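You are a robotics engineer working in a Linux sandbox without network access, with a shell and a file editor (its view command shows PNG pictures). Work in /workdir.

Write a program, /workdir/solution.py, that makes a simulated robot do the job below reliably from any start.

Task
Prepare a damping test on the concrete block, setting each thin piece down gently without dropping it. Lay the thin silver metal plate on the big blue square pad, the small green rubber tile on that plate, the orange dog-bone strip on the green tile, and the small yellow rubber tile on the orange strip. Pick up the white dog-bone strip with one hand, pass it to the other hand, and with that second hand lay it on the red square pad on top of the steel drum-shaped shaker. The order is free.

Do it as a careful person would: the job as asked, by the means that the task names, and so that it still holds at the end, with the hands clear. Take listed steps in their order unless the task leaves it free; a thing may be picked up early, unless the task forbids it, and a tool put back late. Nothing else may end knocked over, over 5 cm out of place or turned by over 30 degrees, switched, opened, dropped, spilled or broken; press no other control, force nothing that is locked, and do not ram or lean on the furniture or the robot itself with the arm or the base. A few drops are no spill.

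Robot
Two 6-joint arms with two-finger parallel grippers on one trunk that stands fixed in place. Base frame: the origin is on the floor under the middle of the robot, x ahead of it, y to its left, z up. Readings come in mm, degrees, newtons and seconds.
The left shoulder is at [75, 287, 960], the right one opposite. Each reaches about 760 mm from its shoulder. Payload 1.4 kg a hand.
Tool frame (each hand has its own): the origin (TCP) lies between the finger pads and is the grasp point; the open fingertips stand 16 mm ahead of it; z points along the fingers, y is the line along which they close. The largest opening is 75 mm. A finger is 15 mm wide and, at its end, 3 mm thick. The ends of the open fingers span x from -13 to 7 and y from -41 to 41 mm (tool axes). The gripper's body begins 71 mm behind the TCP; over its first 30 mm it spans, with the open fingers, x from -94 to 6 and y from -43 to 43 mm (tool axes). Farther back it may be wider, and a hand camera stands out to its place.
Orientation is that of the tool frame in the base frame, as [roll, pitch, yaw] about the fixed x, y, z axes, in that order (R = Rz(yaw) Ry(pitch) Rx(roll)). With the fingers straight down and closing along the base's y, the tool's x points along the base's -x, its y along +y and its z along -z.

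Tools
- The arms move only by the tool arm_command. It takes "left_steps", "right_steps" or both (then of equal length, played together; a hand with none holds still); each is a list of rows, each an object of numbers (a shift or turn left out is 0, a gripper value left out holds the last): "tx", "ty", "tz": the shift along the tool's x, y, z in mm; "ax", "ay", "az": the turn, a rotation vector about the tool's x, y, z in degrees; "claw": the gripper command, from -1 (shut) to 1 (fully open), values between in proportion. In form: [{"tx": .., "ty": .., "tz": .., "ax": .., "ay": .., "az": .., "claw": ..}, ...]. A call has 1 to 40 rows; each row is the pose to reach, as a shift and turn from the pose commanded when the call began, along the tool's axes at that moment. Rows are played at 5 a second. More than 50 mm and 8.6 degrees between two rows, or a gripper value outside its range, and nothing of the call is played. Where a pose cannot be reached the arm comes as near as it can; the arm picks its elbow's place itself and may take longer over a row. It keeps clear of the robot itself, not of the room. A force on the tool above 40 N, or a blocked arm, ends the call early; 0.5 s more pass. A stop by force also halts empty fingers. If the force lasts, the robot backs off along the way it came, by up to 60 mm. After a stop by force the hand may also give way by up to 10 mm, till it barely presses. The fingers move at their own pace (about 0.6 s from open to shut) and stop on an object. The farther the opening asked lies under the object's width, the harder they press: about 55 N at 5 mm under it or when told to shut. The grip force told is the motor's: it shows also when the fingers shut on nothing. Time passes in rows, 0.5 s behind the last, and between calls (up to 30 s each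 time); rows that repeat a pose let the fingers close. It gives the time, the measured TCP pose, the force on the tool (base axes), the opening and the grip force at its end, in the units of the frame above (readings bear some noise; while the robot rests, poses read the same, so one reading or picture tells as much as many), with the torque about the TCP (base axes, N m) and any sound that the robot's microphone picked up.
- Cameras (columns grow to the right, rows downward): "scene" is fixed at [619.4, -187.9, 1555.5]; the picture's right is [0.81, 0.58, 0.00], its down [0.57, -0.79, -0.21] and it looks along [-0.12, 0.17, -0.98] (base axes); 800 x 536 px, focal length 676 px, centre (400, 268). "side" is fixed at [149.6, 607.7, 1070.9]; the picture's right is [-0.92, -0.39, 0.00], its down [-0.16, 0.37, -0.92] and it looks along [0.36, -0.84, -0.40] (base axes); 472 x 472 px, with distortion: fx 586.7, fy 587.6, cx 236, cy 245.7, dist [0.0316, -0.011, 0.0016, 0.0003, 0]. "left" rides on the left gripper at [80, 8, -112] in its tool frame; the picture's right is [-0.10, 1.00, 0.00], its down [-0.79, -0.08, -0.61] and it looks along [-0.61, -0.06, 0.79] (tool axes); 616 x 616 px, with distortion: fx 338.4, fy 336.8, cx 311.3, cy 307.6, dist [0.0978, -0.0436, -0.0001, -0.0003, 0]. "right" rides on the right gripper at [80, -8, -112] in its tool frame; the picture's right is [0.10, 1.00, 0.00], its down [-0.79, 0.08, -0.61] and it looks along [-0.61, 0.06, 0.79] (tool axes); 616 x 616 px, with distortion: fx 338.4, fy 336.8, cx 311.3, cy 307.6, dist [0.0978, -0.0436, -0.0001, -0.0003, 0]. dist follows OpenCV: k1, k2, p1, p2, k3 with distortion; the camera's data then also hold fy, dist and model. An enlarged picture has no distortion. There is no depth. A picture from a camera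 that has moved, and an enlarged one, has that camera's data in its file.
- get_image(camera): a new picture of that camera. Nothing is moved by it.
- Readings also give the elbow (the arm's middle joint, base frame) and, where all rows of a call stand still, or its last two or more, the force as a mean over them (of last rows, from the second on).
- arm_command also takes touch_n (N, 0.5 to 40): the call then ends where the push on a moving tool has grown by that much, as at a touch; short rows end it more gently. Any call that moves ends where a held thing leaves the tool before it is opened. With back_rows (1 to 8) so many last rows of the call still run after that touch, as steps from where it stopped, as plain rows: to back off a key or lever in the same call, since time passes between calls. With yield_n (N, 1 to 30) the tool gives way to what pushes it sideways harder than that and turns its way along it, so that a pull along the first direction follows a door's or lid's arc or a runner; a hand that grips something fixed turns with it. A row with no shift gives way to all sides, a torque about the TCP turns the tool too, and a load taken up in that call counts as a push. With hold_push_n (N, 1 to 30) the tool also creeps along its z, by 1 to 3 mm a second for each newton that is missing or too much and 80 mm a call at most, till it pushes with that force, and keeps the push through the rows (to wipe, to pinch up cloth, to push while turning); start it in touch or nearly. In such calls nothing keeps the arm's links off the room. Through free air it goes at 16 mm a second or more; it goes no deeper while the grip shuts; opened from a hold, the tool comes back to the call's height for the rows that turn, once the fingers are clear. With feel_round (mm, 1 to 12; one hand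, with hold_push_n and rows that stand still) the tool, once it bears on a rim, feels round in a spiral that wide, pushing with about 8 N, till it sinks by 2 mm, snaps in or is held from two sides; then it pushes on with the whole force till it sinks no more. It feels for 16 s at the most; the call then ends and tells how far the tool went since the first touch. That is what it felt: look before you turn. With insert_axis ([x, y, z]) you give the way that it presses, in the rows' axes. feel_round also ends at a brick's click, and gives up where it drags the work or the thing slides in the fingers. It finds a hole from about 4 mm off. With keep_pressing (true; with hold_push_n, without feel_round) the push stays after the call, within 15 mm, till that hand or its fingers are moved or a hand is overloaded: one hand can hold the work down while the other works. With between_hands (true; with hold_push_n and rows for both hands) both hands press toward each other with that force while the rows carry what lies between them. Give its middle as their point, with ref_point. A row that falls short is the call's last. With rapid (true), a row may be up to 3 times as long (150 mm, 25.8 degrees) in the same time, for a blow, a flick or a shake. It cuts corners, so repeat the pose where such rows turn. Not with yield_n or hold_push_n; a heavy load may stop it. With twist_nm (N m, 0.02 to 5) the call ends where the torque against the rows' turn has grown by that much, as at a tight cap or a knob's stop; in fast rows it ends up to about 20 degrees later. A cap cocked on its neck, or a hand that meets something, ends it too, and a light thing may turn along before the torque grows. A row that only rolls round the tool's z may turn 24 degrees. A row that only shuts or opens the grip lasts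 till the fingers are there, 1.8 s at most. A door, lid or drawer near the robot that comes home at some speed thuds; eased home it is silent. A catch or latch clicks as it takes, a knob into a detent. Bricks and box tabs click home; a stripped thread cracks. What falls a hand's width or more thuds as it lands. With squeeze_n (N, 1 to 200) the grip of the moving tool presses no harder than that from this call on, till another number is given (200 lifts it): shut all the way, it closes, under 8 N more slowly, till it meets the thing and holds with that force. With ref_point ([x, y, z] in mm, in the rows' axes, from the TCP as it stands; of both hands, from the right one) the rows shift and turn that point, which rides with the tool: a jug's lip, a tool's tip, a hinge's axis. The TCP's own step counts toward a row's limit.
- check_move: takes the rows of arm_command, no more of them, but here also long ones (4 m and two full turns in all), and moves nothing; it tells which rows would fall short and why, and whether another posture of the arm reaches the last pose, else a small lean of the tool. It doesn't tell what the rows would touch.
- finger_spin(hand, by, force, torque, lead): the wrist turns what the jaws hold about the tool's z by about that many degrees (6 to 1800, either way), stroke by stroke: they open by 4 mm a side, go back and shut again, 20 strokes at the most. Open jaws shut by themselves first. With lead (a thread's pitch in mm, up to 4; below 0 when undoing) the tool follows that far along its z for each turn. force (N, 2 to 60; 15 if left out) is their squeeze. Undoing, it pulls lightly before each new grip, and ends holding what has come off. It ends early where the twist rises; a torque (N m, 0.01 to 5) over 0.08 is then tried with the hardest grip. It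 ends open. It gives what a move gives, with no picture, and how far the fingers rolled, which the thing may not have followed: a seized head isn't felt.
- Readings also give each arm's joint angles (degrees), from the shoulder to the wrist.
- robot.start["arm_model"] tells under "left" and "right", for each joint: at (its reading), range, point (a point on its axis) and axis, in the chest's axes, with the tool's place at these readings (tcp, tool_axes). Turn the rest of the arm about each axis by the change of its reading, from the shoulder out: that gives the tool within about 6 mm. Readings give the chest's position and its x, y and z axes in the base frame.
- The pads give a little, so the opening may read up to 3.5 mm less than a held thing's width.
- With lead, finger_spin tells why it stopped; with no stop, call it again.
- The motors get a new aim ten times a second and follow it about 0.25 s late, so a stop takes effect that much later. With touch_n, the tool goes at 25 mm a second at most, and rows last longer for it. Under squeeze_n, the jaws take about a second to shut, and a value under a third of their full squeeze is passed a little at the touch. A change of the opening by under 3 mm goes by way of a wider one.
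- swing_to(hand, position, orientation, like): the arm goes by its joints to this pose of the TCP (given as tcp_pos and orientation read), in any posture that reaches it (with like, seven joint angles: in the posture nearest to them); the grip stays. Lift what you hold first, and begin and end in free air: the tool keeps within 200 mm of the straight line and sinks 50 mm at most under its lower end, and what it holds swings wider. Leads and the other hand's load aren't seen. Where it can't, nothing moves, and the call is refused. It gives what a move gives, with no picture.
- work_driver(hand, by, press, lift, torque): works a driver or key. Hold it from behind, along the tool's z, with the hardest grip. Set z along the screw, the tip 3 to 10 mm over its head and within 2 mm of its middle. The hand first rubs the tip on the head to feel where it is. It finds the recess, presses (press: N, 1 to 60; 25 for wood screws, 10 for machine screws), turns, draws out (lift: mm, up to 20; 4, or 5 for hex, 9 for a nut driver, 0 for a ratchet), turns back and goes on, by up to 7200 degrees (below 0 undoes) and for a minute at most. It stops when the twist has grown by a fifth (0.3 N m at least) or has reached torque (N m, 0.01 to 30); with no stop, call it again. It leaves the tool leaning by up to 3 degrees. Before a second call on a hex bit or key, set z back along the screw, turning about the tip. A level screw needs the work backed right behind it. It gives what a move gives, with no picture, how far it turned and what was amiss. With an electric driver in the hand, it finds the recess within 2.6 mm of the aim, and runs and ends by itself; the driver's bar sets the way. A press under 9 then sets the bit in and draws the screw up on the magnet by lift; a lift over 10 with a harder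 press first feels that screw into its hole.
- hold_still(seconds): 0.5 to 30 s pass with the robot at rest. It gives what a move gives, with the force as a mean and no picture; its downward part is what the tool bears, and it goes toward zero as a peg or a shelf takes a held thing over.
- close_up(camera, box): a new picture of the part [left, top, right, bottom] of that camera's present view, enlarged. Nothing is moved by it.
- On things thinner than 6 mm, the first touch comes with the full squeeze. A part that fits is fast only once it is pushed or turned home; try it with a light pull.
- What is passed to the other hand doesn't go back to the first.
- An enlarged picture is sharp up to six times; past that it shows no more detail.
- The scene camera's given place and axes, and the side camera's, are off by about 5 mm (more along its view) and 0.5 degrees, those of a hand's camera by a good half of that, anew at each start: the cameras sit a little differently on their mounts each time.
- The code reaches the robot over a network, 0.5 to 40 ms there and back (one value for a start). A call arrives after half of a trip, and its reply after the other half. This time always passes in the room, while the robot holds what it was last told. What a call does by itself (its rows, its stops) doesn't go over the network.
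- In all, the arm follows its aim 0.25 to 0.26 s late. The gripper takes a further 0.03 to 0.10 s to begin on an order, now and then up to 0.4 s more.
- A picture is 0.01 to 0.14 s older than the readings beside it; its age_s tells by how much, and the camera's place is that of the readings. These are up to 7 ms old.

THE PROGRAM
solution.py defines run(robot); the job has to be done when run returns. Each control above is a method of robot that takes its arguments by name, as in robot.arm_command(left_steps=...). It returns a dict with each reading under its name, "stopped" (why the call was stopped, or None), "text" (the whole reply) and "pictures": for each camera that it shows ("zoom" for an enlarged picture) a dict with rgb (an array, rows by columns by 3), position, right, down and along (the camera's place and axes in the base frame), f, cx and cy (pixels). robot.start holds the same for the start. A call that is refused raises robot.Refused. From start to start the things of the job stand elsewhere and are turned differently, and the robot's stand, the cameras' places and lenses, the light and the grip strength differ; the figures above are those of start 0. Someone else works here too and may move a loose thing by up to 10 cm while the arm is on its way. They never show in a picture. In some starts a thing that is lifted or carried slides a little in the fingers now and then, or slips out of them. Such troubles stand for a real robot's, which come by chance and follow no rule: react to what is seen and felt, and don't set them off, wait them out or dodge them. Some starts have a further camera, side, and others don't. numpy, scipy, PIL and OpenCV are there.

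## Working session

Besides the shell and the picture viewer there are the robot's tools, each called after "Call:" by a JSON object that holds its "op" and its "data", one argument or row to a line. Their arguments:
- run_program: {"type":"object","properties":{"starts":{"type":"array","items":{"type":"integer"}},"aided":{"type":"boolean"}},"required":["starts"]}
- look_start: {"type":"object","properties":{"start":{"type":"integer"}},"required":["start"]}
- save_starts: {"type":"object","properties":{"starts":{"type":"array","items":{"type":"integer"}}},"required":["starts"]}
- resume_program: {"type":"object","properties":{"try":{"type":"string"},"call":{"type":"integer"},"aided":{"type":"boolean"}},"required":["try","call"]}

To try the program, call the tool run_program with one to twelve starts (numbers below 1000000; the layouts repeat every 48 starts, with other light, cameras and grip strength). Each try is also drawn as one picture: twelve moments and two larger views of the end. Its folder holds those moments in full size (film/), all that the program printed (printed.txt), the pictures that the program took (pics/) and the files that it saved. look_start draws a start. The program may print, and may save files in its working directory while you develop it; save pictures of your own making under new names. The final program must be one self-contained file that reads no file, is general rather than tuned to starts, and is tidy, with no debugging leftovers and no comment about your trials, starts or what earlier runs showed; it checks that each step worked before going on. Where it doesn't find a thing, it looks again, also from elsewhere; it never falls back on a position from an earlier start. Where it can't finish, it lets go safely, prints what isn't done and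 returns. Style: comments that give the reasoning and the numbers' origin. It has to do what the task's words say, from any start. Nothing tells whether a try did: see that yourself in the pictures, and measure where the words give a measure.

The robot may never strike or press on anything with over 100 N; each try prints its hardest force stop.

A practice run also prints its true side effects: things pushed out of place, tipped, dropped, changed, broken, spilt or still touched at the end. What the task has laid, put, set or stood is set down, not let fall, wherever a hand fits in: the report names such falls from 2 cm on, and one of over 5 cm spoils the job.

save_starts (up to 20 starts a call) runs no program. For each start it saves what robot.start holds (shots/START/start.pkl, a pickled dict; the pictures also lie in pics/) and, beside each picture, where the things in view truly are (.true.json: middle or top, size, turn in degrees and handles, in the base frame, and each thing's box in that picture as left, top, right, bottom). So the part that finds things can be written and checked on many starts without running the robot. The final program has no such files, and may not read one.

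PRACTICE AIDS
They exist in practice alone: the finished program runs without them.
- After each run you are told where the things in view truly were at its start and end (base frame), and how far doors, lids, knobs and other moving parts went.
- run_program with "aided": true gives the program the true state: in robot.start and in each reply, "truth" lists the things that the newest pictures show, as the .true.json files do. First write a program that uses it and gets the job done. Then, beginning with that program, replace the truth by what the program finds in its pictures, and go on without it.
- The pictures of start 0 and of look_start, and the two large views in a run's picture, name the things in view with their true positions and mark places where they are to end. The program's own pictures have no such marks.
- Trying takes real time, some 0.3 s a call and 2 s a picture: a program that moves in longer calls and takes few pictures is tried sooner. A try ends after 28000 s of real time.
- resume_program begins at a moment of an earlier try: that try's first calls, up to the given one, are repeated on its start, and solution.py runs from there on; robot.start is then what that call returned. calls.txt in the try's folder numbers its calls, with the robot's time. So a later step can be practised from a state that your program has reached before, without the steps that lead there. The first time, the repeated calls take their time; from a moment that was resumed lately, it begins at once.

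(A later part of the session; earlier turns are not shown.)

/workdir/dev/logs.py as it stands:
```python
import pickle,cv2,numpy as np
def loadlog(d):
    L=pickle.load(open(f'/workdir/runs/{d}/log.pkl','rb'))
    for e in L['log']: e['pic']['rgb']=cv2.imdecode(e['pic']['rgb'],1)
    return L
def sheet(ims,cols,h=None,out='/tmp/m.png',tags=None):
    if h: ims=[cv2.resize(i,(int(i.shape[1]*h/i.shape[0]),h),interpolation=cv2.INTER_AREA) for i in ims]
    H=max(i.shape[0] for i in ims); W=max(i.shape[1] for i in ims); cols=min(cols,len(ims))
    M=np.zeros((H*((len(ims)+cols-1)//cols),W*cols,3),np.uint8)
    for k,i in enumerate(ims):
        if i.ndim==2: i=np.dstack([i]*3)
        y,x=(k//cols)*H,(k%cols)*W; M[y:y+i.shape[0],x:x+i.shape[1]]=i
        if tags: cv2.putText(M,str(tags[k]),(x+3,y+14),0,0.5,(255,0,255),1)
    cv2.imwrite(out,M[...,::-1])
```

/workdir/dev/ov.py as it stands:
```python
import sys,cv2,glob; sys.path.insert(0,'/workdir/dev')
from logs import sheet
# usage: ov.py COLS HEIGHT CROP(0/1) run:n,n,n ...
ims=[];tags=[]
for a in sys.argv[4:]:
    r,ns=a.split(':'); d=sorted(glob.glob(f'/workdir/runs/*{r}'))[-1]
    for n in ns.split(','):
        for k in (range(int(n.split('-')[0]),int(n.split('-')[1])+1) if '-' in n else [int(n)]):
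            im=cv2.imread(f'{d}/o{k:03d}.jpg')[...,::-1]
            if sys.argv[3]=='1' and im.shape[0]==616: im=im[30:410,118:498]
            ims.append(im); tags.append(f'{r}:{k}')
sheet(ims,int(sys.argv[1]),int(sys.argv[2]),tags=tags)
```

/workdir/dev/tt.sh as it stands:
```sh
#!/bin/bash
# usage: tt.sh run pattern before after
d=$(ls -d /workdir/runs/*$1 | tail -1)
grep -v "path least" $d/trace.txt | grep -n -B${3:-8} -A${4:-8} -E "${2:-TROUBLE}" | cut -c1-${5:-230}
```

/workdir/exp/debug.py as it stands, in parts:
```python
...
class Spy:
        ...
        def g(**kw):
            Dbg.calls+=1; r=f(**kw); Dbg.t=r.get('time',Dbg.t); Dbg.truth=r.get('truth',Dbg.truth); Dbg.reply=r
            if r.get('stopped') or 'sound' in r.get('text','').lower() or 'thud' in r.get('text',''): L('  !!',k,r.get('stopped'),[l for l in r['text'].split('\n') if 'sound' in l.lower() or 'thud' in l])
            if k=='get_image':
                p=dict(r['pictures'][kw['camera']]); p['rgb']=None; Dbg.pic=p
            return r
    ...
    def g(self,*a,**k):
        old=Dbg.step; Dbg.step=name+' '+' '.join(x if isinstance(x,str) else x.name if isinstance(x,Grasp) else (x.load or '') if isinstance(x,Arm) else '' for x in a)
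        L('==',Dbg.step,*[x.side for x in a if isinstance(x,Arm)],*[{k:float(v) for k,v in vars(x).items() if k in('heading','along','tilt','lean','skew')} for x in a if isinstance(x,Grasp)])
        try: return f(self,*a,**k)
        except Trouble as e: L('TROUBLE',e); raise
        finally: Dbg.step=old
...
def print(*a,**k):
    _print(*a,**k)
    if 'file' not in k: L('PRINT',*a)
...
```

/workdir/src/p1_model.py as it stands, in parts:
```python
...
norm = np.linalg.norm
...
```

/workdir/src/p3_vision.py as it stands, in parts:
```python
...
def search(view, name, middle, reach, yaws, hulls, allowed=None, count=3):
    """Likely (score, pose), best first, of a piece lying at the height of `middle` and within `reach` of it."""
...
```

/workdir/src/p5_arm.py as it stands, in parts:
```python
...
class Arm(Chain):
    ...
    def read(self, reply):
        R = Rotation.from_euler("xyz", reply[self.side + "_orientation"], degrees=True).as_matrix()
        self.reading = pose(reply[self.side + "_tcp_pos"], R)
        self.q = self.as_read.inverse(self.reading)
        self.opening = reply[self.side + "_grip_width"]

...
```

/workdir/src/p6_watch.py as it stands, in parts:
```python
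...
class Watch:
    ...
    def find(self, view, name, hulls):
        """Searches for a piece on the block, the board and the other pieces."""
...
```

View /tmp/m.png

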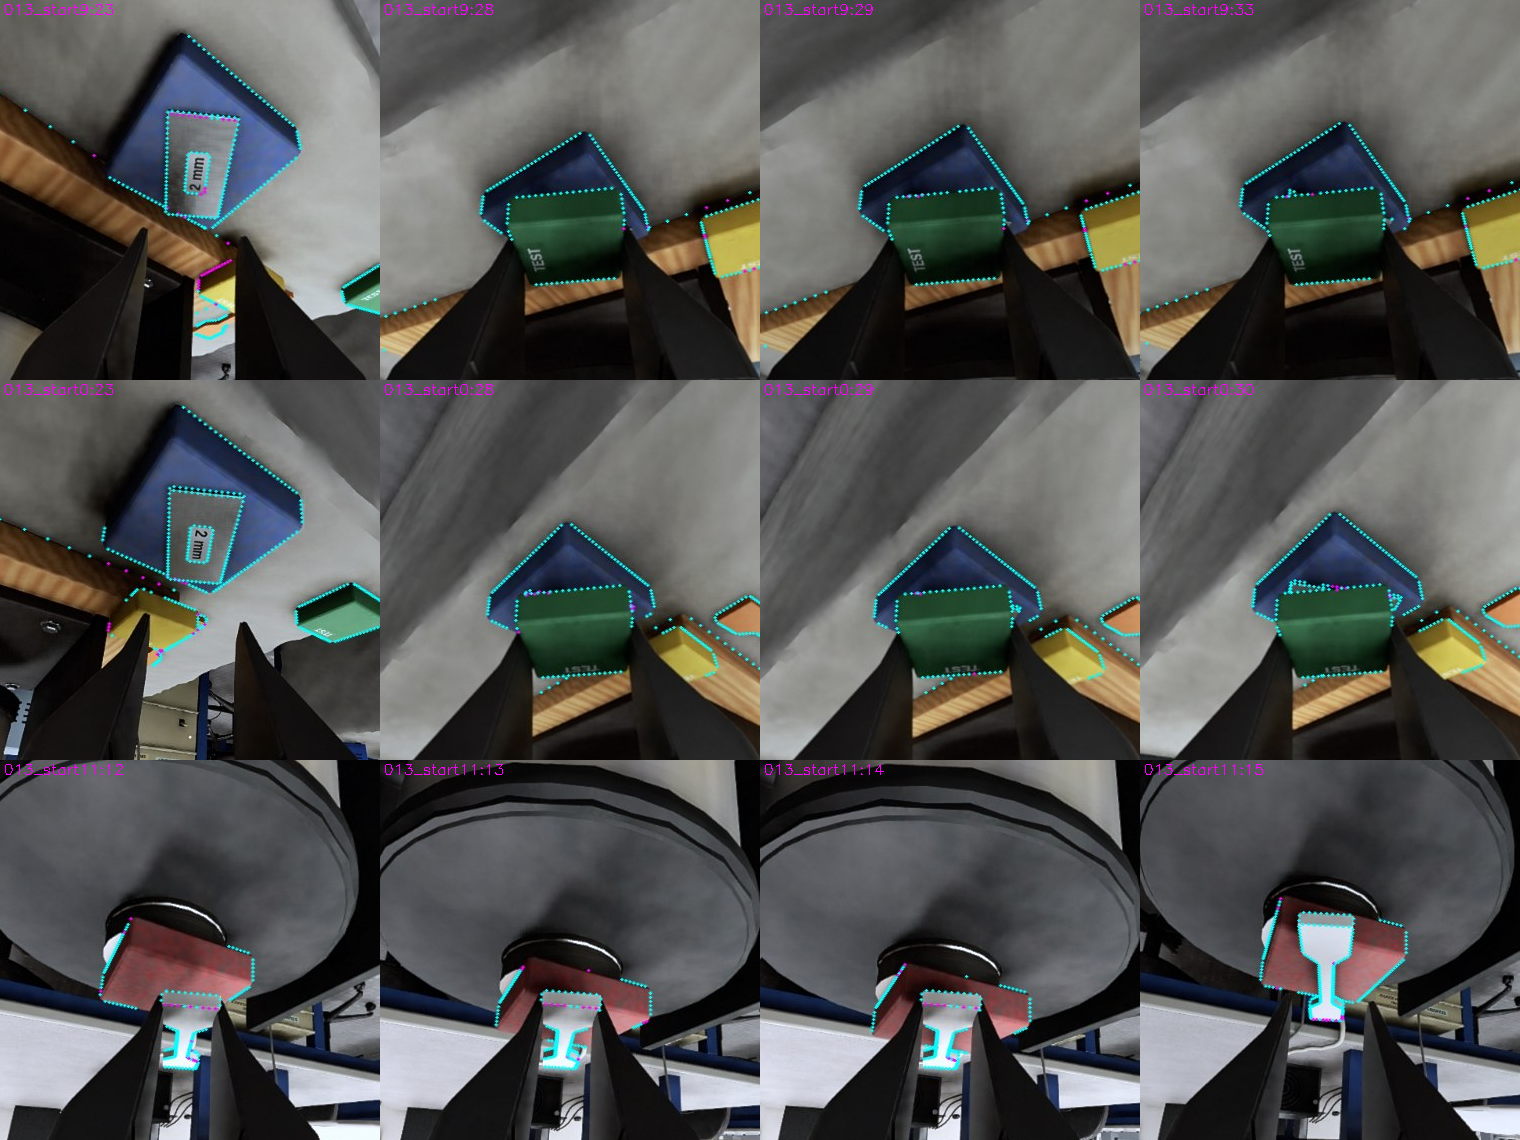

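```bash
cd /workdir; cat > dev/an.py <<'EOF'
import sys,glob,re,numpy as np
def nums(s): return np.array([float(x) for x in re.findall(r'-?\d+\.?\d*',s)])
for d in sorted(sum((glob.glob(f'/workdir/runs/{a}*') for a in sys.argv[1:]),[]),key=lambda d:(d.split('/')[-1][:3],int(d.split('start')[-1]))):
    try: T=open(d+'/trace.txt').read().split('\n')
    except: continue
    out=[]; step=''; touches=0; grips=[]
    for i,l in enumerate(T):
        b=l[l.find(']')+2:]; c=l[1:4].strip()
        if b.startswith('=='):
            if touches>1: out.append(f'{step}:touch x{touches}')
            touches=0; w=b.split(); step=w[1][:4]+'-'+(w[2][:2] if len(w)>2 else '')
            if w[1]=='pick': g=nums(b[b.find('{'):]); grips.append(f"{w[2][0]}{w[3][0].upper()}{g[1]:.0f}/{g[2]:.0f}"+(f'/l{g[3]:.0f}' if g[3] else '')+(f'/k{g[4]:.0f}' if g[4] else ''))
            elif w[1] not in('lay','hand_over','finish'): out.append(f'@{c} '+b[3:])
        elif 'handover' in b: g=nums(b.replace('float64','')); grips.append(f'H{g[0]:.1f}/z{g[3]:.0f}/{g[-2]:.0f}/{g[-1]:.0f}' if len(g) else 'Hnone')
        elif 'TROUBLE' in b or '!!' in b or 'Traceback' in b: out.append(f'@{c} '+b.replace('TROUBLE','T:').strip()[:110])
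        elif 'touch' in b:
            touches+=1; m=nums(b[b.find('miss'):])
            if 'False' in b or abs(m[2]-1.3)>2.2 or np.hypot(*m[:2])>3.5: out.append(f'@{c} {step} {b.strip()[8:60]}')
        elif 'path least' in b:
            if nums(b)[0]<8: out.append(f'@{c} {step} {b.strip()}')
        elif b.startswith('look'):
            n=b.split()[0]
            m=re.search(r'dhold\[([^\]]*)\]',b)
            if m and (np.linalg.norm(nums(m[1])[:3])>4 or np.linalg.norm(nums(m[1])[3:])>4): out.append(f'{n} {step} dhold[{m[1]}]')
            m=re.search(r'\*(\w\w)(\d\.\d)/',b)
            if m and float(m[2])<.55: out.append(f'{n} {step} held {m[2]}')
            if 'LOST' in b: out.append(f'{n} '+b[b.find('LOST'):][:12])
            if int(c)>2:
                for m in re.finditer(r'(\w\w)->\[([^\]]*)\](?:\[([^\]]*)\])?',b):
                    v=nums(m[3]) if m[3] else None
                    if v is None or np.linalg.norm(v[:3])>9 or abs(v[5])>4: out.append(f'{n} {m[1]}->'+('new' if v is None else f'{np.linalg.norm(v[:3]):.0f}mm,{v[5]:.0f}d'))
        elif 'grip' in b:
            v=nums(b[b.find('moved'):])
            if np.linalg.norm(v)>3: out.append(f'@{c} {step} {b.strip()}')
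    o=[]
    for x in out:
        if not o or x.split(' ',1)[-1]!=o[-1].split(' ',1)[-1]: o.append(x)
    print(d.split('/')[-1],' '.join(grips)); 
    if o: print('     ',' | '.join(o))
EOF
python3 dev/an.py 012 013
```

```text
012_start3 wL-47/40 H1.0/z625/-48/35 pR0/30 gL0/15 oL-47/20 yL-7/50
      @124 lay-ye path least6 0.2s
012_start7 wL-47/40 H1.0/z625/-48/35 pR0/0 gR0/15 oL-47/25 yL0/55
012_start10 wL-47/30 H-0.3/z800/-54/95 pL0/-5 gL0/10 oL-16/15 oL-47/15 yL-7/50/k10
      look11S hand-wh dhold[ 3.3 -0.3  2.8 -0.4  0.5 -0.2] | look12S lay-wh held 0.3 | @53 pick-pl borne True calls3 miss[-0.8  0.1  3.6] F[ 2.  -0.8 - | @96 T: the orange piece is not to be seen in its place | look35S or->91mm,-0d | @137 lay-ye path least7 2.1s
012_start12 wL-47/30 H0.9/z625/-54/40 pR0/10 gL0/20 oL-16/15 yL-7/50
      @65 lay-pl borne True calls3 miss[3.1 1.9 2.3] F[-1.3 -0.2 -0.3 | @102 pick-or borne True calls3 miss[-3.7  1.7  1.8] F[-5.6  2.1   | @129 lay-ye path least5 0.0s
013_start0 wL-47/35 H0.9/z625/-54/35 pR0/30 gL0/20 oL-16/35/l-8 yL0/55
      @82 T: the plate piece is not to be seen in its place | @113 lay-or path least7 0.4s
013_start2 wL-47/30 H0.8/z625/-48/50 pR0/25 gL0/15 oL-47/15 yL0/50/k-10
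      look11S hand-wh dhold[ 7.1 -0.1 -1.6  0.3  2.7  0.2] | look12S lay-wh held 0.4 | look13 lay-wh held 0.5 | @62 lay-pl borne True calls4 miss[2.7 3.3 0.1] F[ 1.4  1.8 -1.4 | lay-pl:touch x2 | @136 lay-ye path least5 0.5s
013_start4 wL-47/30/l8 H0.8/z625/-48/50 pR0/0 gL0/15 oR0/25 yL0/55
      @48 pick-pl borne True calls3 miss[-1.  -0.7  3.7] F[-2.5 -1.4   | @98 pick-or borne True calls3 miss[ 0.  -0.6  3.6] F[ 2.7  2.6 - | @102 lay-or path least4 0.2s | @125 lay-ye path least7 0.4s
013_start5 wL-47/40 wL-47/40 H1.0/z625/-48/35 pR0/0 gL0/15 oL-16/15/l-8 yL-7/50
      look3S wh->53mm,-178d | @128 lay-ye path least6 0.2s | @138 lay-ye borne True calls3 miss[ 3.4 -2.1  2.1] F[-1.5  0.   
013_start6 wL-47/40 H1.0/z625/-48/35 pR0/35 gL0/15 oL-47/15 yL-7/50
      look15S re->2mm,5d | @57 lay-pl path least7 0.0s | @132 lay-ye path least7 0.2s
013_start8 wL-47/30 H0.8/z625/-48/50 pR0/0 gR0/15 oL16/25/l-16/k-10 yL0/50/k-10
      look35 pick-or dhold[-2.8 -0.6 -2.9  0.1  0.8  3.4] | look43 pick-ye dhold[ 1.9  0.1 -5.2  0.5  0.2 -0.3] | @126 lay-ye path least4 0.6s
013_start9 wL-47/40 H1.0/z625/-48/35 pR0/20 gL0/20
      @81 T: the plate piece is not to be seen in its place | @109 put_away green left | @118 put_-gr borne True calls4 miss[ 3.9 -2.8  0.3] F[ 0.2  0.1 -
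013_start11 wL-53/35/l-8 H1.0/z625/-48/35 pR0/35 gR0/15 oL0/20 yL-7/50
      look15S re->2mm,5d | @97 pick-or borne True calls3 miss[ 5.5 -2.4  2.3] F[ 4.4 -2.7 - | look35 pick-or dhold[-3.8 -0.1 -1.8 -0.2 -0.3 -0.2] | @111 lay-or borne True calls3 miss[ 1.5 -3.2  1.5] F[ 5.6 -4.6 - | @124 lay-ye path least6 0.3s
013_start13 wL-47/30 H0.7/z625/-48/60 pR0/35 gR0/15 oL-47/35 yR-7/50
      @51 pick-pl borne True calls4 miss[ 0.7  0.6 -1.3] F[ 3.4  1.5 -
013_start14 wL-47/30 H0.8/z625/-54/45 pR0/20 gL0/15 oR-47/15 yL0/55
      @88 lay-gr borne True calls3 miss[ 3.1 -2.9  4.3] F[-2.8  3.1   | lay-gr:touch x2 | @108 pick-or borne True calls3 miss[2.9 3.7 7. ] F[-6.3 -8.   4.8 | look37 pick-or dhold[-2.4 -0.1 -6.5  0.   2.3 -0.1] | lay-ye:touch x2
013_start15 wL-47/30 H0.8/z625/-48/45 pR0/40/k10 gL0/35 oR-53/45 yR0/50/k-10
      @78 lay-gr path least7 0.2s | look37 lay-or held 0.4 | @111 lay-or borne True calls4 miss[ 2.8  1.9 -1.4] F[-0.7 -1.6 - | look38 lay-or held 0.5 | @124 lay-ye path least4 0.2s
013_start16 wL-47/40 H1.0/z625/-48/35 pR0/0 gL0/15 oL53/35 yL-7/50
      look15S re->2mm,5d | look15S wh->3mm,4d | @67 lay-pl borne True calls3 miss[5.  3.7 1.2] F[ 0.2  0.8 -0.1 | lay-pl:touch x2 | @143 lay-ye path least5 0.0s
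```

```bash
cd /workdir; dev/tt.sh 013_start14 "pick  orange" 0 13 200; dev/tt.sh 013_start2 "hand_over" 0 26 200; grep -h "grip . 0" runs/013_start{0,8}/trace.txt | cut -c1-50; python3 dev/ov.py 5 300 1 013_start14:35-37 013_start2:8-14 013_start15:36-38 013_start8:42,43
```

```text
104:[100 192.7] == pick  orange right {'heading': 0.0, 'along': -47.0, 'tilt': 15.0, 'lean': 0.0, 'skew': 0.0}
105-[101 199.8]   move l len480 miss[1.  0.3 2.6][-0.1 -0.7  0.1] F[-2.8  1.2  0.9] w54.3
106-[102 205.8]   move r len688 miss[ 2.2 -1.  -1.6][0.  0.  0.2] F[ 1.5  1.5 -1.6] w36.4
107-[103 205.8] look34S r bl0.9/0.3 ye0.8/1.0 or1.0/1.0 pl0.9/0.1 gr0.8/0.2 bo0.8/0.1 tip[433.9  55.6 626.4] d[ 0.5 -0.1  2.2  0.   0.6 -0. ] 0.9s
108-[104 209.6]   move r len63 miss[-0.5  1.6 -0.5][-0.  -0.2 -0.1] F[ 7.   6.2 -6.6] w36.4
109-[105 209.6] look35  r bl0.9/0.2 ye0.8/1.0 or1.0/1.0 gr1.0/0.1 tip[432.3  56.6 563. ] d[-0.8 -0.9 -0.4  0.  -0.2  0.1] 0.4s
110-[106 212.4]   move r len13 miss[1.2 1.1 3.2][-0.1 -0.3  0. ] F[-4.2 -4.7  4. ] w36.4
111-[108 214.1]   touch r borne True calls3 miss[2.9 3.7 7. ] F[-6.3 -8.   4.8]
112-[109 214.1] look36  r bl0.9/0.2 ye0.8/1.0 or1.0/1.0 tip[434.5  58.7 557.1] d[ 0.9 -0.2 -0.5  0.   0.1  0. ] 0.5s
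113-[110 215.7]   grip r 0 -> 22.7 53.2N moved[ 0.7 -0.1  0.4]
114-[111 218.0]   move r len30 miss[-1.4 -0.2 -1.4][-0.   0.3 -0.1] F[-3.7 -4.4  2.2] w22.7
115-[112 218.0] look37  r bl1.0/0.3 ye0.8/1.0 pl0.8/0.1 gr1.0/0.2 *or0.8/0.8 tip[434.1  58.4 585.8] d[ 0.  -0.1  0.3  0.  -0.  -0. ] dhold[-2.4 -0.1 -6.5  0.   2.3 -0.1] off[ 50.1 151.1  -8.8] lev[-2.
116-[112 218.0] == lay orange right
117-[113 227.4]   move r len325 miss[-1.2  0.2 -0.7][ 0.  -0.1 -0.1] F[ 1.8  1.6 -1.8] w22.7
16:[ 14  29.7] == hand_over white left
17-[ 14  29.7]   handover (np.float64(0.75), array([400.,  30., 625.]), -105, 180, -48, np.float64(50.0))
18-[ 15  38.1]   move l len563 miss[-2.2  1.7 -1.1][ 0.3  0.1 -0.2] F[-2.5  1.2 -0.1] w22.9
19-[ 16  38.1] look7S l bl0.8/0.4 gr1.0/0.8 ye0.9/0.8 or1.0/0.8 bo0.9/0.1 *wh0.9/0.8 tip[414.2  85.2 624.3] d[ 2.9  1.  -1.4 -0.3  0.2 -0.2] dhold[ 0.3 -0.2 -0.1 -0.5  0.1 -0.1] off[-263.1   35.7 -283
20-[ 17  43.6]   move r len536 miss[ 0.7 -0.1  0.3][0.2 0.  0.1] F[ 2.7  0.7 -2.1] w43.8
21-[ 18  43.6] look8S r bl1.0/0.3 gr1.0/0.7 ye0.9/1.0 or0.9/0.9 wh0.9/0.9 bo0.9/0.2 tip[382.8 -40.8 685.4] d[-5.4  0.1  4.   0.4  0.6  0.3] wh->[401.4  30.  623.5][ 4.4  1.6  1.3 -0.6  0.   0.3] 1.1s
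22-[ 19  47.5]   move r len52 miss[-0.4 -0.2 -0.1][ 0.1 -0.1 -0.1] F[-0.2 -0.4  0.3] w43.8
23-[ 20  47.5] look9  r bl1.0/0.6 gr1.0/0.8 ye0.9/1.0 or0.9/0.9 wh0.9/0.9 bo0.9/0.3 tip[384.8 -32.7 633.7] d[-0.3  1.1  0.1  0.2  0.  -0.1] 0.5s
24-[ 21  49.9]   move r len3 miss[-0.3 -0.7 -0.1][-0.   0.2  0. ] F[-2.9  0.1 -1.1] w43.8
25-[ 22  52.2]   move r len18 miss[1.5 0.1 0.6][0.2 0.  0.1] F[0.6 0.9 0.1] w43.8
26-[ 23  52.2] look10  r bl1.0/0.5 gr1.0/0.8 ye1.0/1.0 or0.9/0.9 wh0.7/0.9 bo0.9/0.2 tip[390.2 -16.5 620.8] d[-0.   0.9  0.8 -0.1 -0.  -0.1] 0.6s
27-[ 24  54.1]   grip r 0 -> 22.8 51.3N moved[-0.8  0.4 -0.2]
28-[ 25  55.2]   grip l 40 -> 39.7 0.1N moved[ 1.2 -0.3 -0. ]
29-[ 26  57.6]   move l len45 miss[-0.5 -1.  -1. ][-0.1  0.1 -0. ] F[-1.2  0.6  1. ] w39.7
30-[ 27  62.8]   move l len343 miss[-1.5  1.2  0.3][-0.   0.  -0.1] F[-4.4  0.2 -2.7] w39.7
31-[ 28  62.8] look11S r bl1.0/0.6 gr1.0/0.8 ye0.9/1.0 or0.9/0.9 bo0.9/0.2 *wh0.7/0.8 tip[389.  -16.4 620.4] d[ 0.  -0.1 -0.1  0.  -0.   0. ] dhold[ 7.1 -0.1 -1.6  0.3  2.7  0.2] off[-264.8   24.5 -28
32-[ 28  62.8] == lay white right
33-[ 29  71.8]   move r len563 miss[-0.9 -0.2  0.3][-0.1  0.3  0. ] F[4.7 3.  1. ] w22.8
34-[ 30  71.8] look12S r re1.0/0.8 *wh0.4/0.8 tip[612.5 -25.8 937.5] d[-0.5  4.3  1.4 -0.2 -0.  -0.1] dhold[ 0. -0.  0. -0.  0. -0.] off[-16.5  -2.7  29.7] lev[ 0.3 -0.2] 1.0s
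35-[ 31  74.9]   move r len24 miss[-1.9  0.1 -3. ][ 0.   0.7 -0. ] F[4.2 1.6 0.7] w22.8
36-[ 32  74.9] look13  r re0.9/0.6 *wh0.5/0.8 tip[612.6 -31.2 911.3] d[ 0.3  0.7  0.1 -0.  -0.  -0. ] dhold[ 0.7 -0.1  0.2 -0.   0.3  0.2] off[-17.   -8.3   3.5] lev[0.4 0. ] 0.5s
37-[ 33  77.2]   move r len3 miss[-1.8  0.1 -1.3][-0.1  0.3  0. ] F[ 0.2 -0.3 -0.2] w22.8
38-[ 34  79.0]   move r len2 miss[-1.1  0.4 -1.9][-0.   0.2 -0.1] F[-10.1  -5.6  -2.5] w22.8
39-[ 35  80.8]   move r len2 miss[-0.5  0.2 -0.9][-0.   0.1 -0.1] F[-7.4 -3.4 -1.8] w22.8
40-[ 36  82.5]   move r len4 miss[0.9 0.2 0.2][-0.  -0.3 -0.1] F[1.6 0.5 2.3] w22.8
41-[ 38  84.2]   touch r borne True calls3 miss[2.  0.6 0.7] F[ 1.9  0.8 -0.6]
42-[ 39  84.2] look14  r re0.9/0.5 *wh0.5/0.8 tip[617.6 -30.8 908. ] d[ 0.2 -0.4  0.3  0.  -0.   0. ] dhold[ 0.5 -0.1 -0.  -0.  -0.1  0.1] off[-12.4  -8.2   0.9] lev[-0.6 -0. ] 0.7s
[ 13  32.8]   grip l 0 -> 22.7 54.7N moved[ 0.9 -0
[ 25  58.1]   grip r 0 -> 22.7 55.2N moved[-0.1 -0
[ 53 111.3]   grip r 0 -> 28.9 54.5N moved[ 1.2  0
[ 78 156.8]   grip l 0 -> 43.1 54.9N moved[ 2.2 -0
[111 210.1]   grip l 0 -> 6.7 54.7N moved[1.9 0.  
[134 251.0]   grip l 0 -> 43.2 54.7N moved[-1.3 -0
[ 12  27.7]   grip l 0 -> 22.4 59.2N moved[ 1.5 -0
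[ 24  54.3]   grip r 0 -> 22.7 58.8N moved[-0.1  0
[ 52 107.0]   grip r 0 -> 28.6 59.3N moved[1.1 0.2
[ 74 147.5]   grip r 0 -> 42.9 59.0N moved[-0.1 -0
[101 196.8]   grip l 0 -> 7.0 59.6N moved[ 1.1 -0.
[124 242.7]   grip l 0 -> 42.6 58.9N moved[ 1.6 -0
```

View /tmp/m.png

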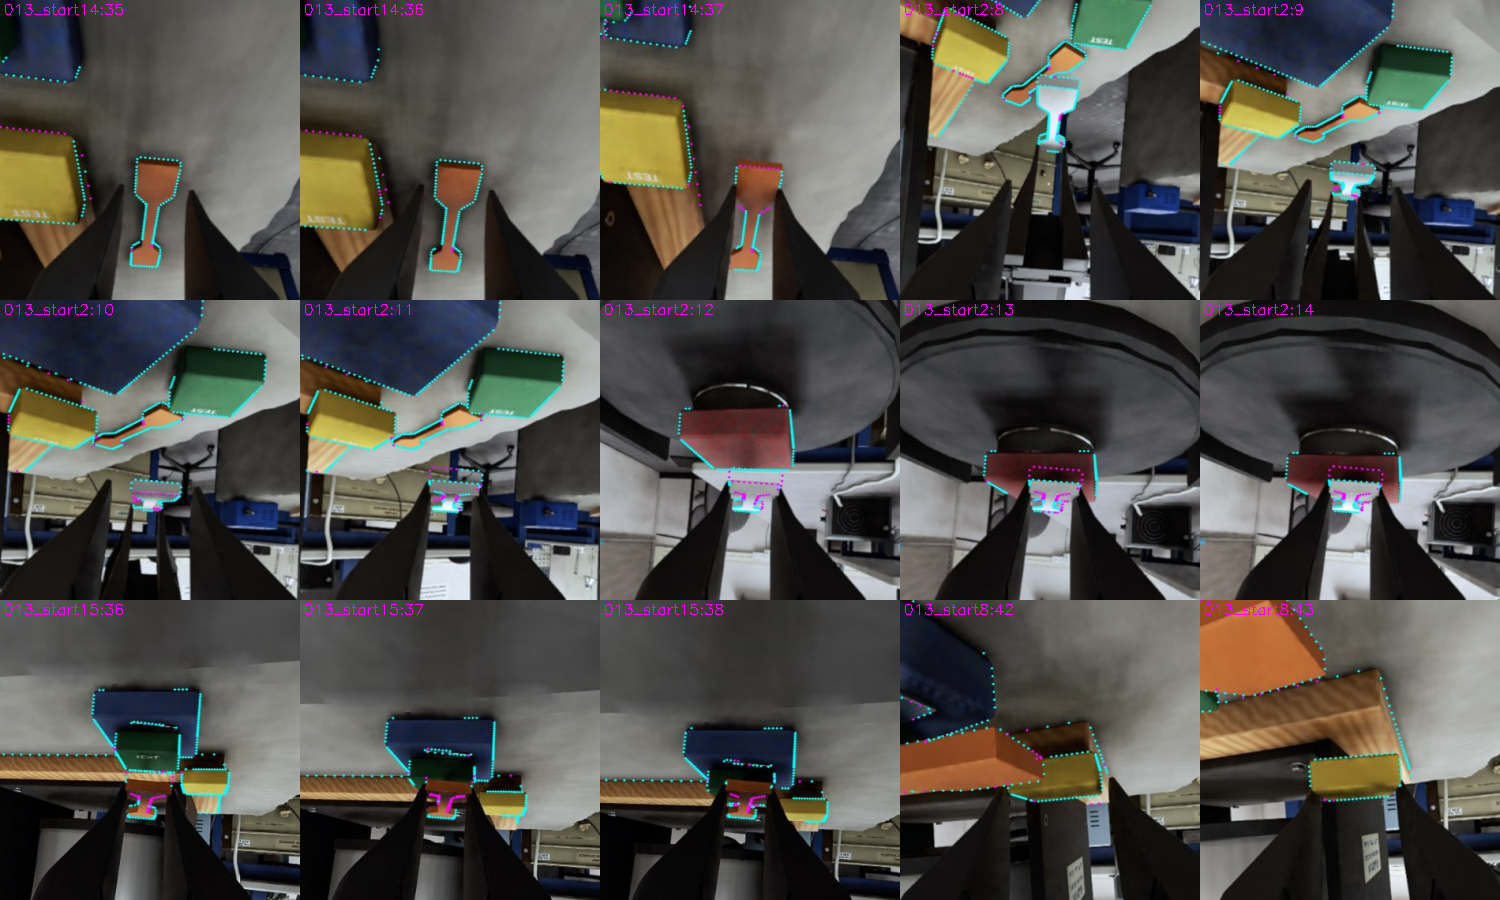

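```bash
cd /workdir; wc -l src/*.py; cat src/p7_job.py
```

```text
  211 src/p1_model.py
  426 src/p2_plan.py
  480 src/p3_vision.py
  197 src/p5_arm.py
  164 src/p6_watch.py
  383 src/p7_job.py
 1861 total


# ----------------------------------------------------------------------------
# The job
# ----------------------------------------------------------------------------
STACK = ("plate", "green", "orange", "yellow")
# How far from the middle of its goal a piece may lie (mm) and still be well borne up.
LEEWAY = {"white": 28, "plate": 12, "green": 8, "orange": 10, "yellow": 12}
PATIENCE = 16  # steps spent on a piece before it is given up; it needs two or three
# Where to look for a lost piece (bench frame): all round the board, the robot's side first.
HAUNTS = ((-190, 90), (-190, -90), (-60, 225), (-110, -225), (70, 225), (40, -215))


class Job:
    def __init__(self, robot):
        self.robot = robot
        self.arms = [Arm(robot, side) for side in ("left", "right")]
        self.arms[0].partner, self.arms[1].partner = self.arms[::-1]
        self.watch = Watch(robot, self.arms)
        self.shunned = {name: set() for name in GOAL}  # grasps that have failed
        self.spent = dict.fromkeys(GOAL, 0)
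        self.hunts = dict.fromkeys(PIECES, 0)
        self.second_hand = None  # the arm that the white strip has been passed to
        self.at_work = set()  # the arms whose fingers are close to something

    @property
    def world(self):
        return self.watch.world

    def placed(self, name):
        pieces, goal = self.world.pieces, GOAL[name]
        if name not in pieces or goal not in pieces or goal in GOAL and not self.placed(goal):
            return False
        offset = pieces[name][:3, 3] - self.world.top(goal)[:3, 3]
        return abs(offset[2]) < 1 and norm(offset[:2]) < LEEWAY[name] and (name != "white" or bool(self.second_hand))

    def seen(self, name):
        """The pose of a piece that the newest picture has shown."""
        if name not in self.watch.confirmed:
            raise Trouble(f"the {name} piece is not to be seen in its place")
        return self.world.pieces[name]

    def moved(self, name, before):
        if name not in self.world.pieces:
            return True
        change = untwist(inv(before) @ self.world.pieces[name])
        return norm(change[:3]) > 10 or abs(change[5]) > 8

    # Getting about

    def travel(self, arm, tool, pace=38.0):
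        corners, gap = plan_path(self.world, arm, arm.tool(), tool, max(arm.opening, arm.gape), arm.load_spheres(),
                                 other=arm.partner.body())
        if gap < -8:
            raise Trouble(f"the {arm.side} arm has no free way")
        arm.follow(corners, pace * (0.7 if arm.load else 1))
        self.at_work.discard(arm)

    def park(self, arm):
        tool = resting_pose(self.world, arm)
        if not arm.load and norm(arm.miss(tool)[:3]) > 100:
            self.travel(arm, tool)

    # Finding things

    def begin(self):
        """Finds the rig from above, or failing that from a hand, and measures both arms against it."""
        start = {camera: View(self.robot.start["pictures"][camera], gains) for camera, gains in self.watch.gains.items()}
        for arm in self.arms:
            arm.anchor()
        found = self.watch.survey(start["scene"])
        for camera in ("scene", "left", "right"):
            found = found or self.watch.survey(self.watch.picture(camera))
        if not found:
            raise Trouble("the shaker was not found")
        for arm in self.arms:
            self.watch.look(arm, True, start[arm.side])

    def overview(self):
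        for arm in self.arms:
            self.park(arm)
        for camera in ("scene", "side"):
            if camera == "scene" or camera in self.watch.gains and self.watch.missing():
                self.watch.update(self.watch.picture(camera), FIXED_CAMERA, seeking=True)

    def hunt(self, name):
        """Looks for a piece where it was last, then with the fixed cameras, then all round the shaker."""
        self.hunts[name] += 1
        last = self.watch.last_seen.get(name)
        haunts = list(apply(self.world.bench, [(x, y, BLOCK_TOP) for x, y in HAUNTS]))
        if last is not None:
            haunts.sort(key=lambda point: norm(point[:2] - last[:2]))
        for count, point in enumerate([last, None] + haunts):
            if name in self.world.pieces:
                return
            if count == 1:
                self.overview()
            elif point is not None:
                found = vantage(self.world, [arm for arm in self.arms if not arm.load], self.world.ground(point))
                if found:
                    self.park(found[0].partner)
                    self.travel(*found)
                    self.watch.look(found[0], seeking=True)
            if count == 2:
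                self.watch.last_seen.pop(name, None)
        if name not in self.world.pieces:
            raise Trouble(f"the {name} piece was not found")

    # Picking up

    def fetch(self, name):
        for lost in self.watch.missing():
            # A piece that is not needed yet could still be in the way.
            if lost in (name, GOAL[name]) or not self.hunts[lost]:
                return self.hunt(lost)
        above = [n for n in self.world.upon(name) + self.world.upon(GOAL[name]) if n != name and n in GOAL]
        if above:
            return self.clear_away(above[0])
        shunned = self.shunned[name]
        if name != "white":
            plan = plan_move(self.world, self.arms, name, shunned)
        else:
            # Once passed, the strip stays with the second hand if that can take it up and lay it.
            plan = self.second_hand and plan_move(self.world, [self.second_hand], name, shunned)
            if not plan:
                self.second_hand, plan = None, plan_white(self.world, self.arms, shunned)
        if not plan:
            shunned.clear()
            raise Trouble(f"no hand can take the {name} piece")
        self.pick(*plan[1:])

    def clear_away(self, name):
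        while self.world.upon(name):
            name = self.world.upon(name)[0]
        picks = [(s, arm, g) for arm in self.arms for s, g in ranked_picks(self.world, name, arm)[:1]]
        if not picks:
            raise Trouble(f"the {name} piece is in the way and out of reach")
        _, arm, grasp = max(picks, key=lambda e: e[0])
        self.pick(arm, grasp)
        if arm.load:
            self.put_away(arm)

    def pick(self, arm, grasp):
        """Takes a piece, or returns empty-handed if the plan no longer suits what is seen from near by."""
        name, planned = grasp.name, self.world.pieces[grasp.name]

        def aim(height):
            return raised(self.seen(name) @ grasp.tool(), height)

        def room():
            return margin(self.world, arm, (self.world.pieces[name] @ grasp.tool())[None], grasp.opening, skip=(name,))[0]

        expected = room()
        self.park(arm.partner)
        arm.gape = grasp.opening
        self.travel(arm, standoff(self.world, arm, planned @ grasp.tool(), planned[:3, 3], grasp.opening))
        self.watch.look(arm, seeking=True)
        if self.moved(name, planned) or room() < min(expected - 0.25, 0.5):
            return
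        self.shunned[name].add((arm.side, grasp.heading) + grasp.key())  # until it has worked
        if norm(arm.miss(aim(30))[:3]) > 50:
            self.travel(arm, aim(40), 25)
            self.watch.look(arm, seeking=True)
        self.at_work.add(arm)
        arm.straight(aim(SIZE[name][2] + 7), 14)
        self.watch.look(arm)
        arm.settle(aim(SIZE[name][2] + 6), 2.0)
        if grasp.height:
            arm.straight(aim(0), 5)
        else:
            arm.touch_down(aim(0))
        self.watch.look(arm)
        self.seen(name)
        arm.grip(0)
        if not arm.holds(grasp.width):
            raise Trouble(f"the fingers shut to {arm.opening:.0f} mm on the {name} piece")
        self.shunned[name].discard((arm.side, grasp.heading) + grasp.key())
        arm.take(name, grasp.width, grasp.hold(), 1)
        self.watch.forget(name)
        arm.straight(raised(arm.tool(), 30), 8)
        self.at_work.discard(arm)
        self.watch.look(arm)

    # Laying down

    def choose_lay(self, arm):
        """The held piece's pose on its goal, or None."""
        name = arm.load
        lays = ranked_lays(self.world, name, arm, arm.hold, arm.width, self.world.top(GOAL[name]))
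        if lays and name == "orange" and "yellow" in self.world.pieces:
            # The strip overhangs the stack, and must leave room to take the yellow tile and to lay it.
            def outlook(lay):
                plan = plan_move(self.world.changed(orange=lay[1]), self.arms, "yellow")
                return min(lay[0], 0.7) + min(plan[0], 0.6) if plan else -9
            lays = [max([lay for lay in lays if lay[0] > lays[0][0] - 0.4][:9], key=outlook)]
        return lays[0][1] if lays else None

    def lay(self, arm):
        goal = GOAL[arm.load]
        if goal not in self.world.pieces:
            return self.hunt(goal)
        planned, place = self.world.pieces[goal], self.choose_lay(arm)
        if place is None:
            return self.put_away(arm)
        on_goal = inv(planned) @ place
        self.approach(arm, place)
        if self.moved(goal, planned):
            return
        self.seen(goal)
        if arm.room(arm.inverse(self.world.pieces[goal] @ on_goal @ inv(arm.hold))) < 3:
            place = self.choose_lay(arm)  # now that the arm's error is known here
            on_goal = on_goal if place is None else inv(self.world.pieces[goal]) @ place
        self.set_down(arm, lambda: self.world.pieces[goal] @ on_goal, goal)

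    def put_away(self, arm):
        """Lays the held piece on a free part of the block, from where it can be taken anew."""
        place = free_lay(self.world, arm, arm.load, arm.hold, arm.width)
        if place is None:
            raise Trouble(f"there is no room to put the {arm.load} piece down")
        self.approach(arm, place)
        self.set_down(arm, lambda: place)

    def approach(self, arm, place):
        self.park(arm.partner)
        self.travel(arm, standoff(self.world, arm, raised(place @ inv(arm.hold), -10), place[:3, 3], arm.width,
                                  arm.load_spheres(), 28))
        self.watch.look(arm, seeking=True)

    def set_down(self, arm, place, goal=None):
        """Lowers the held piece until it is borne, and lets go. `place` tells where, by the newest pictures."""
        name = arm.load

        def aim(height):
            return raised(place() @ inv(arm.hold), height)

        def astray():
            """How far the piece is from its place, in units of what is allowed."""
            offset = apply(inv(place()) @ arm.tool(), arm.hold[:3, 3])
            across = offset @ place()[:3, :3].T @ self.world.pieces[goal][:3, 1] if name == "yellow" and goal else 0
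            # The yellow tile must balance on the strip's neck, which leaves 4 mm to either side.
            return max(norm(offset[:2]) / 4, abs(across) / 1.5)

        if norm(arm.miss(aim(20))[:3]) > 40:
            self.travel(arm, aim(28), 25)
            self.watch.look(arm, seeking=True)
        self.at_work.add(arm)
        for attempt in range(5):
            arm.straight(aim(7), 10)
            self.watch.look(arm)
            arm.settle(aim(5), 1.2, 3)
            borne = arm.touch_down(aim(0))
            self.watch.look(arm)
            if borne and astray() < 1 + attempt / 4:
                break
        else:
            raise Trouble(f"the {name} piece did not come to rest in its place")
        lies = arm.tool() @ arm.hold
        arm.load = None
        self.watch.put(name, flat(*lies[:2, 3], place()[2, 3], yaw_of(lies)), lying(3))
        arm.grip(arm.width + 10)
        arm.straight(raised(arm.tool(), 40), 8)
        self.at_work.discard(arm)
        self.watch.look(arm, seeking=True)

    # The handover

    def hand_over(self, giver):
        taker = giver.partner
        plan = plan_handover(self.world, giver, taker, giver.hold, giver.width, second_grasps(self.world, taker))
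        if plan is None:
            return self.put_away(giver)
        _, place, grasp = plan

        def aim(back):
            # The tips go 3 mm past the strip's underside, as the tab will overhang the pad.
            return self.world.pieces["white"] @ grasp.tool() @ pose((0, 0, 3 - back))

        self.park(taker)
        self.travel(giver, place @ inv(giver.hold))
        self.watch.look(giver, seeking=True)
        try:
            self.watch.put("white", giver.tool() @ giver.hold, spread(4, 4, 4, 2, 2, 3))
            taker.gape = 44
            # From a little higher the camera sees more of the strip's face.
            self.travel(taker, raised(aim(BACK_OFF), 35 * (grasp.tilt < 60)))
            self.watch.look(taker, seeking=True)
            self.seen("white")
            self.at_work.add(taker)
            taker.straight(aim(20), 10)
            self.watch.look(taker)
            taker.settle(aim(18))
            taker.straight(aim(0), 6)
            self.watch.look(taker)
            taker.settle(aim(0))
            taker.grip(0)
            if not taker.holds(grasp.width):
                raise Trouble("the second hand missed the white strip")
            taker.take("white", grasp.width, inv(taker.tool()) @ self.world.pieces["white"], 1.5)
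        finally:
            self.watch.forget("white")
        giver.load, self.second_hand, self.at_work = None, taker, {giver}
        giver.grip(giver.width + 16)
        giver.straight(giver.tool() @ pose((0, 0, -BACK_OFF)), 12)
        self.park(giver)
        self.watch.look(taker, seeking=True)

    # The whole

    def recover(self):
        """After a trouble: frees the fingers, draws the hands back and looks at what has become of things."""
        for arm in self.arms:
            if arm.dropped:
                self.watch.forget(*arm.dropped)
            if arm.dropped or arm.adrift or arm in self.at_work:
                arm.dropped = None
                if not arm.load:
                    arm.grip(max(arm.gape, arm.opening + 12))
                if arm in self.at_work:
                    arm.straight(raised(arm.tool(), 40), 8)
                    self.at_work.discard(arm)
                if arm.adrift:
                    arm.anchor()
                self.watch.look(arm, seeking=True)

    def undone(self):
        return [name for name in ("white",) + STACK if not self.placed(name)]

    def next_piece(self):
        """A held piece; else the white strip, as no stack is in the way yet, unless it keeps failing."""
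        held = [arm.load for arm in self.arms if arm.load]
        undone = self.undone()
        ready = held or [n for n in undone if GOAL[n] not in undone]
        return min((n for n in ready if self.spent[n] < PATIENCE), key=lambda n: self.spent[n] // 8, default=None)

    def step(self, name):
        self.spent[name] += 1
        self.recover()
        holder = next((arm for arm in self.arms if arm.load), None)
        if holder is None:
            self.fetch(name)
        elif name == "white" and holder is not self.second_hand:
            self.hand_over(holder)
        elif GOAL[name] in self.undone():
            self.put_away(holder)
        else:
            self.lay(holder)

    def finish(self):
        """Empties the hands, takes them away and looks at the result."""
        self.recover()
        for arm in self.arms:
            if arm.load:
                self.put_away(arm)
        self.overview()

    def work(self):
        self.begin()
        finishes = 0
        while finishes < 6:
            name = self.next_piece()
            try:
                if name:
                    self.step(name)
                else:
                    finishes += 1
                    self.finish()
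                    if not self.next_piece():
                        return
            except (Trouble, self.robot.Refused) as trouble:
                print(f"Setback: {trouble}.")


def run(robot):
    job = Job(robot)
    try:
        job.work()
    except Trouble as trouble:
        print(f"Nothing is done: {trouble}.")
        return
    for name in job.undone():
        print(f"Not done: the {name} piece does not lie on the {GOAL[name]} one.")
    if not job.undone():
        print("Done: the stack stands on the blue pad and the white strip lies on the red pad.")
```

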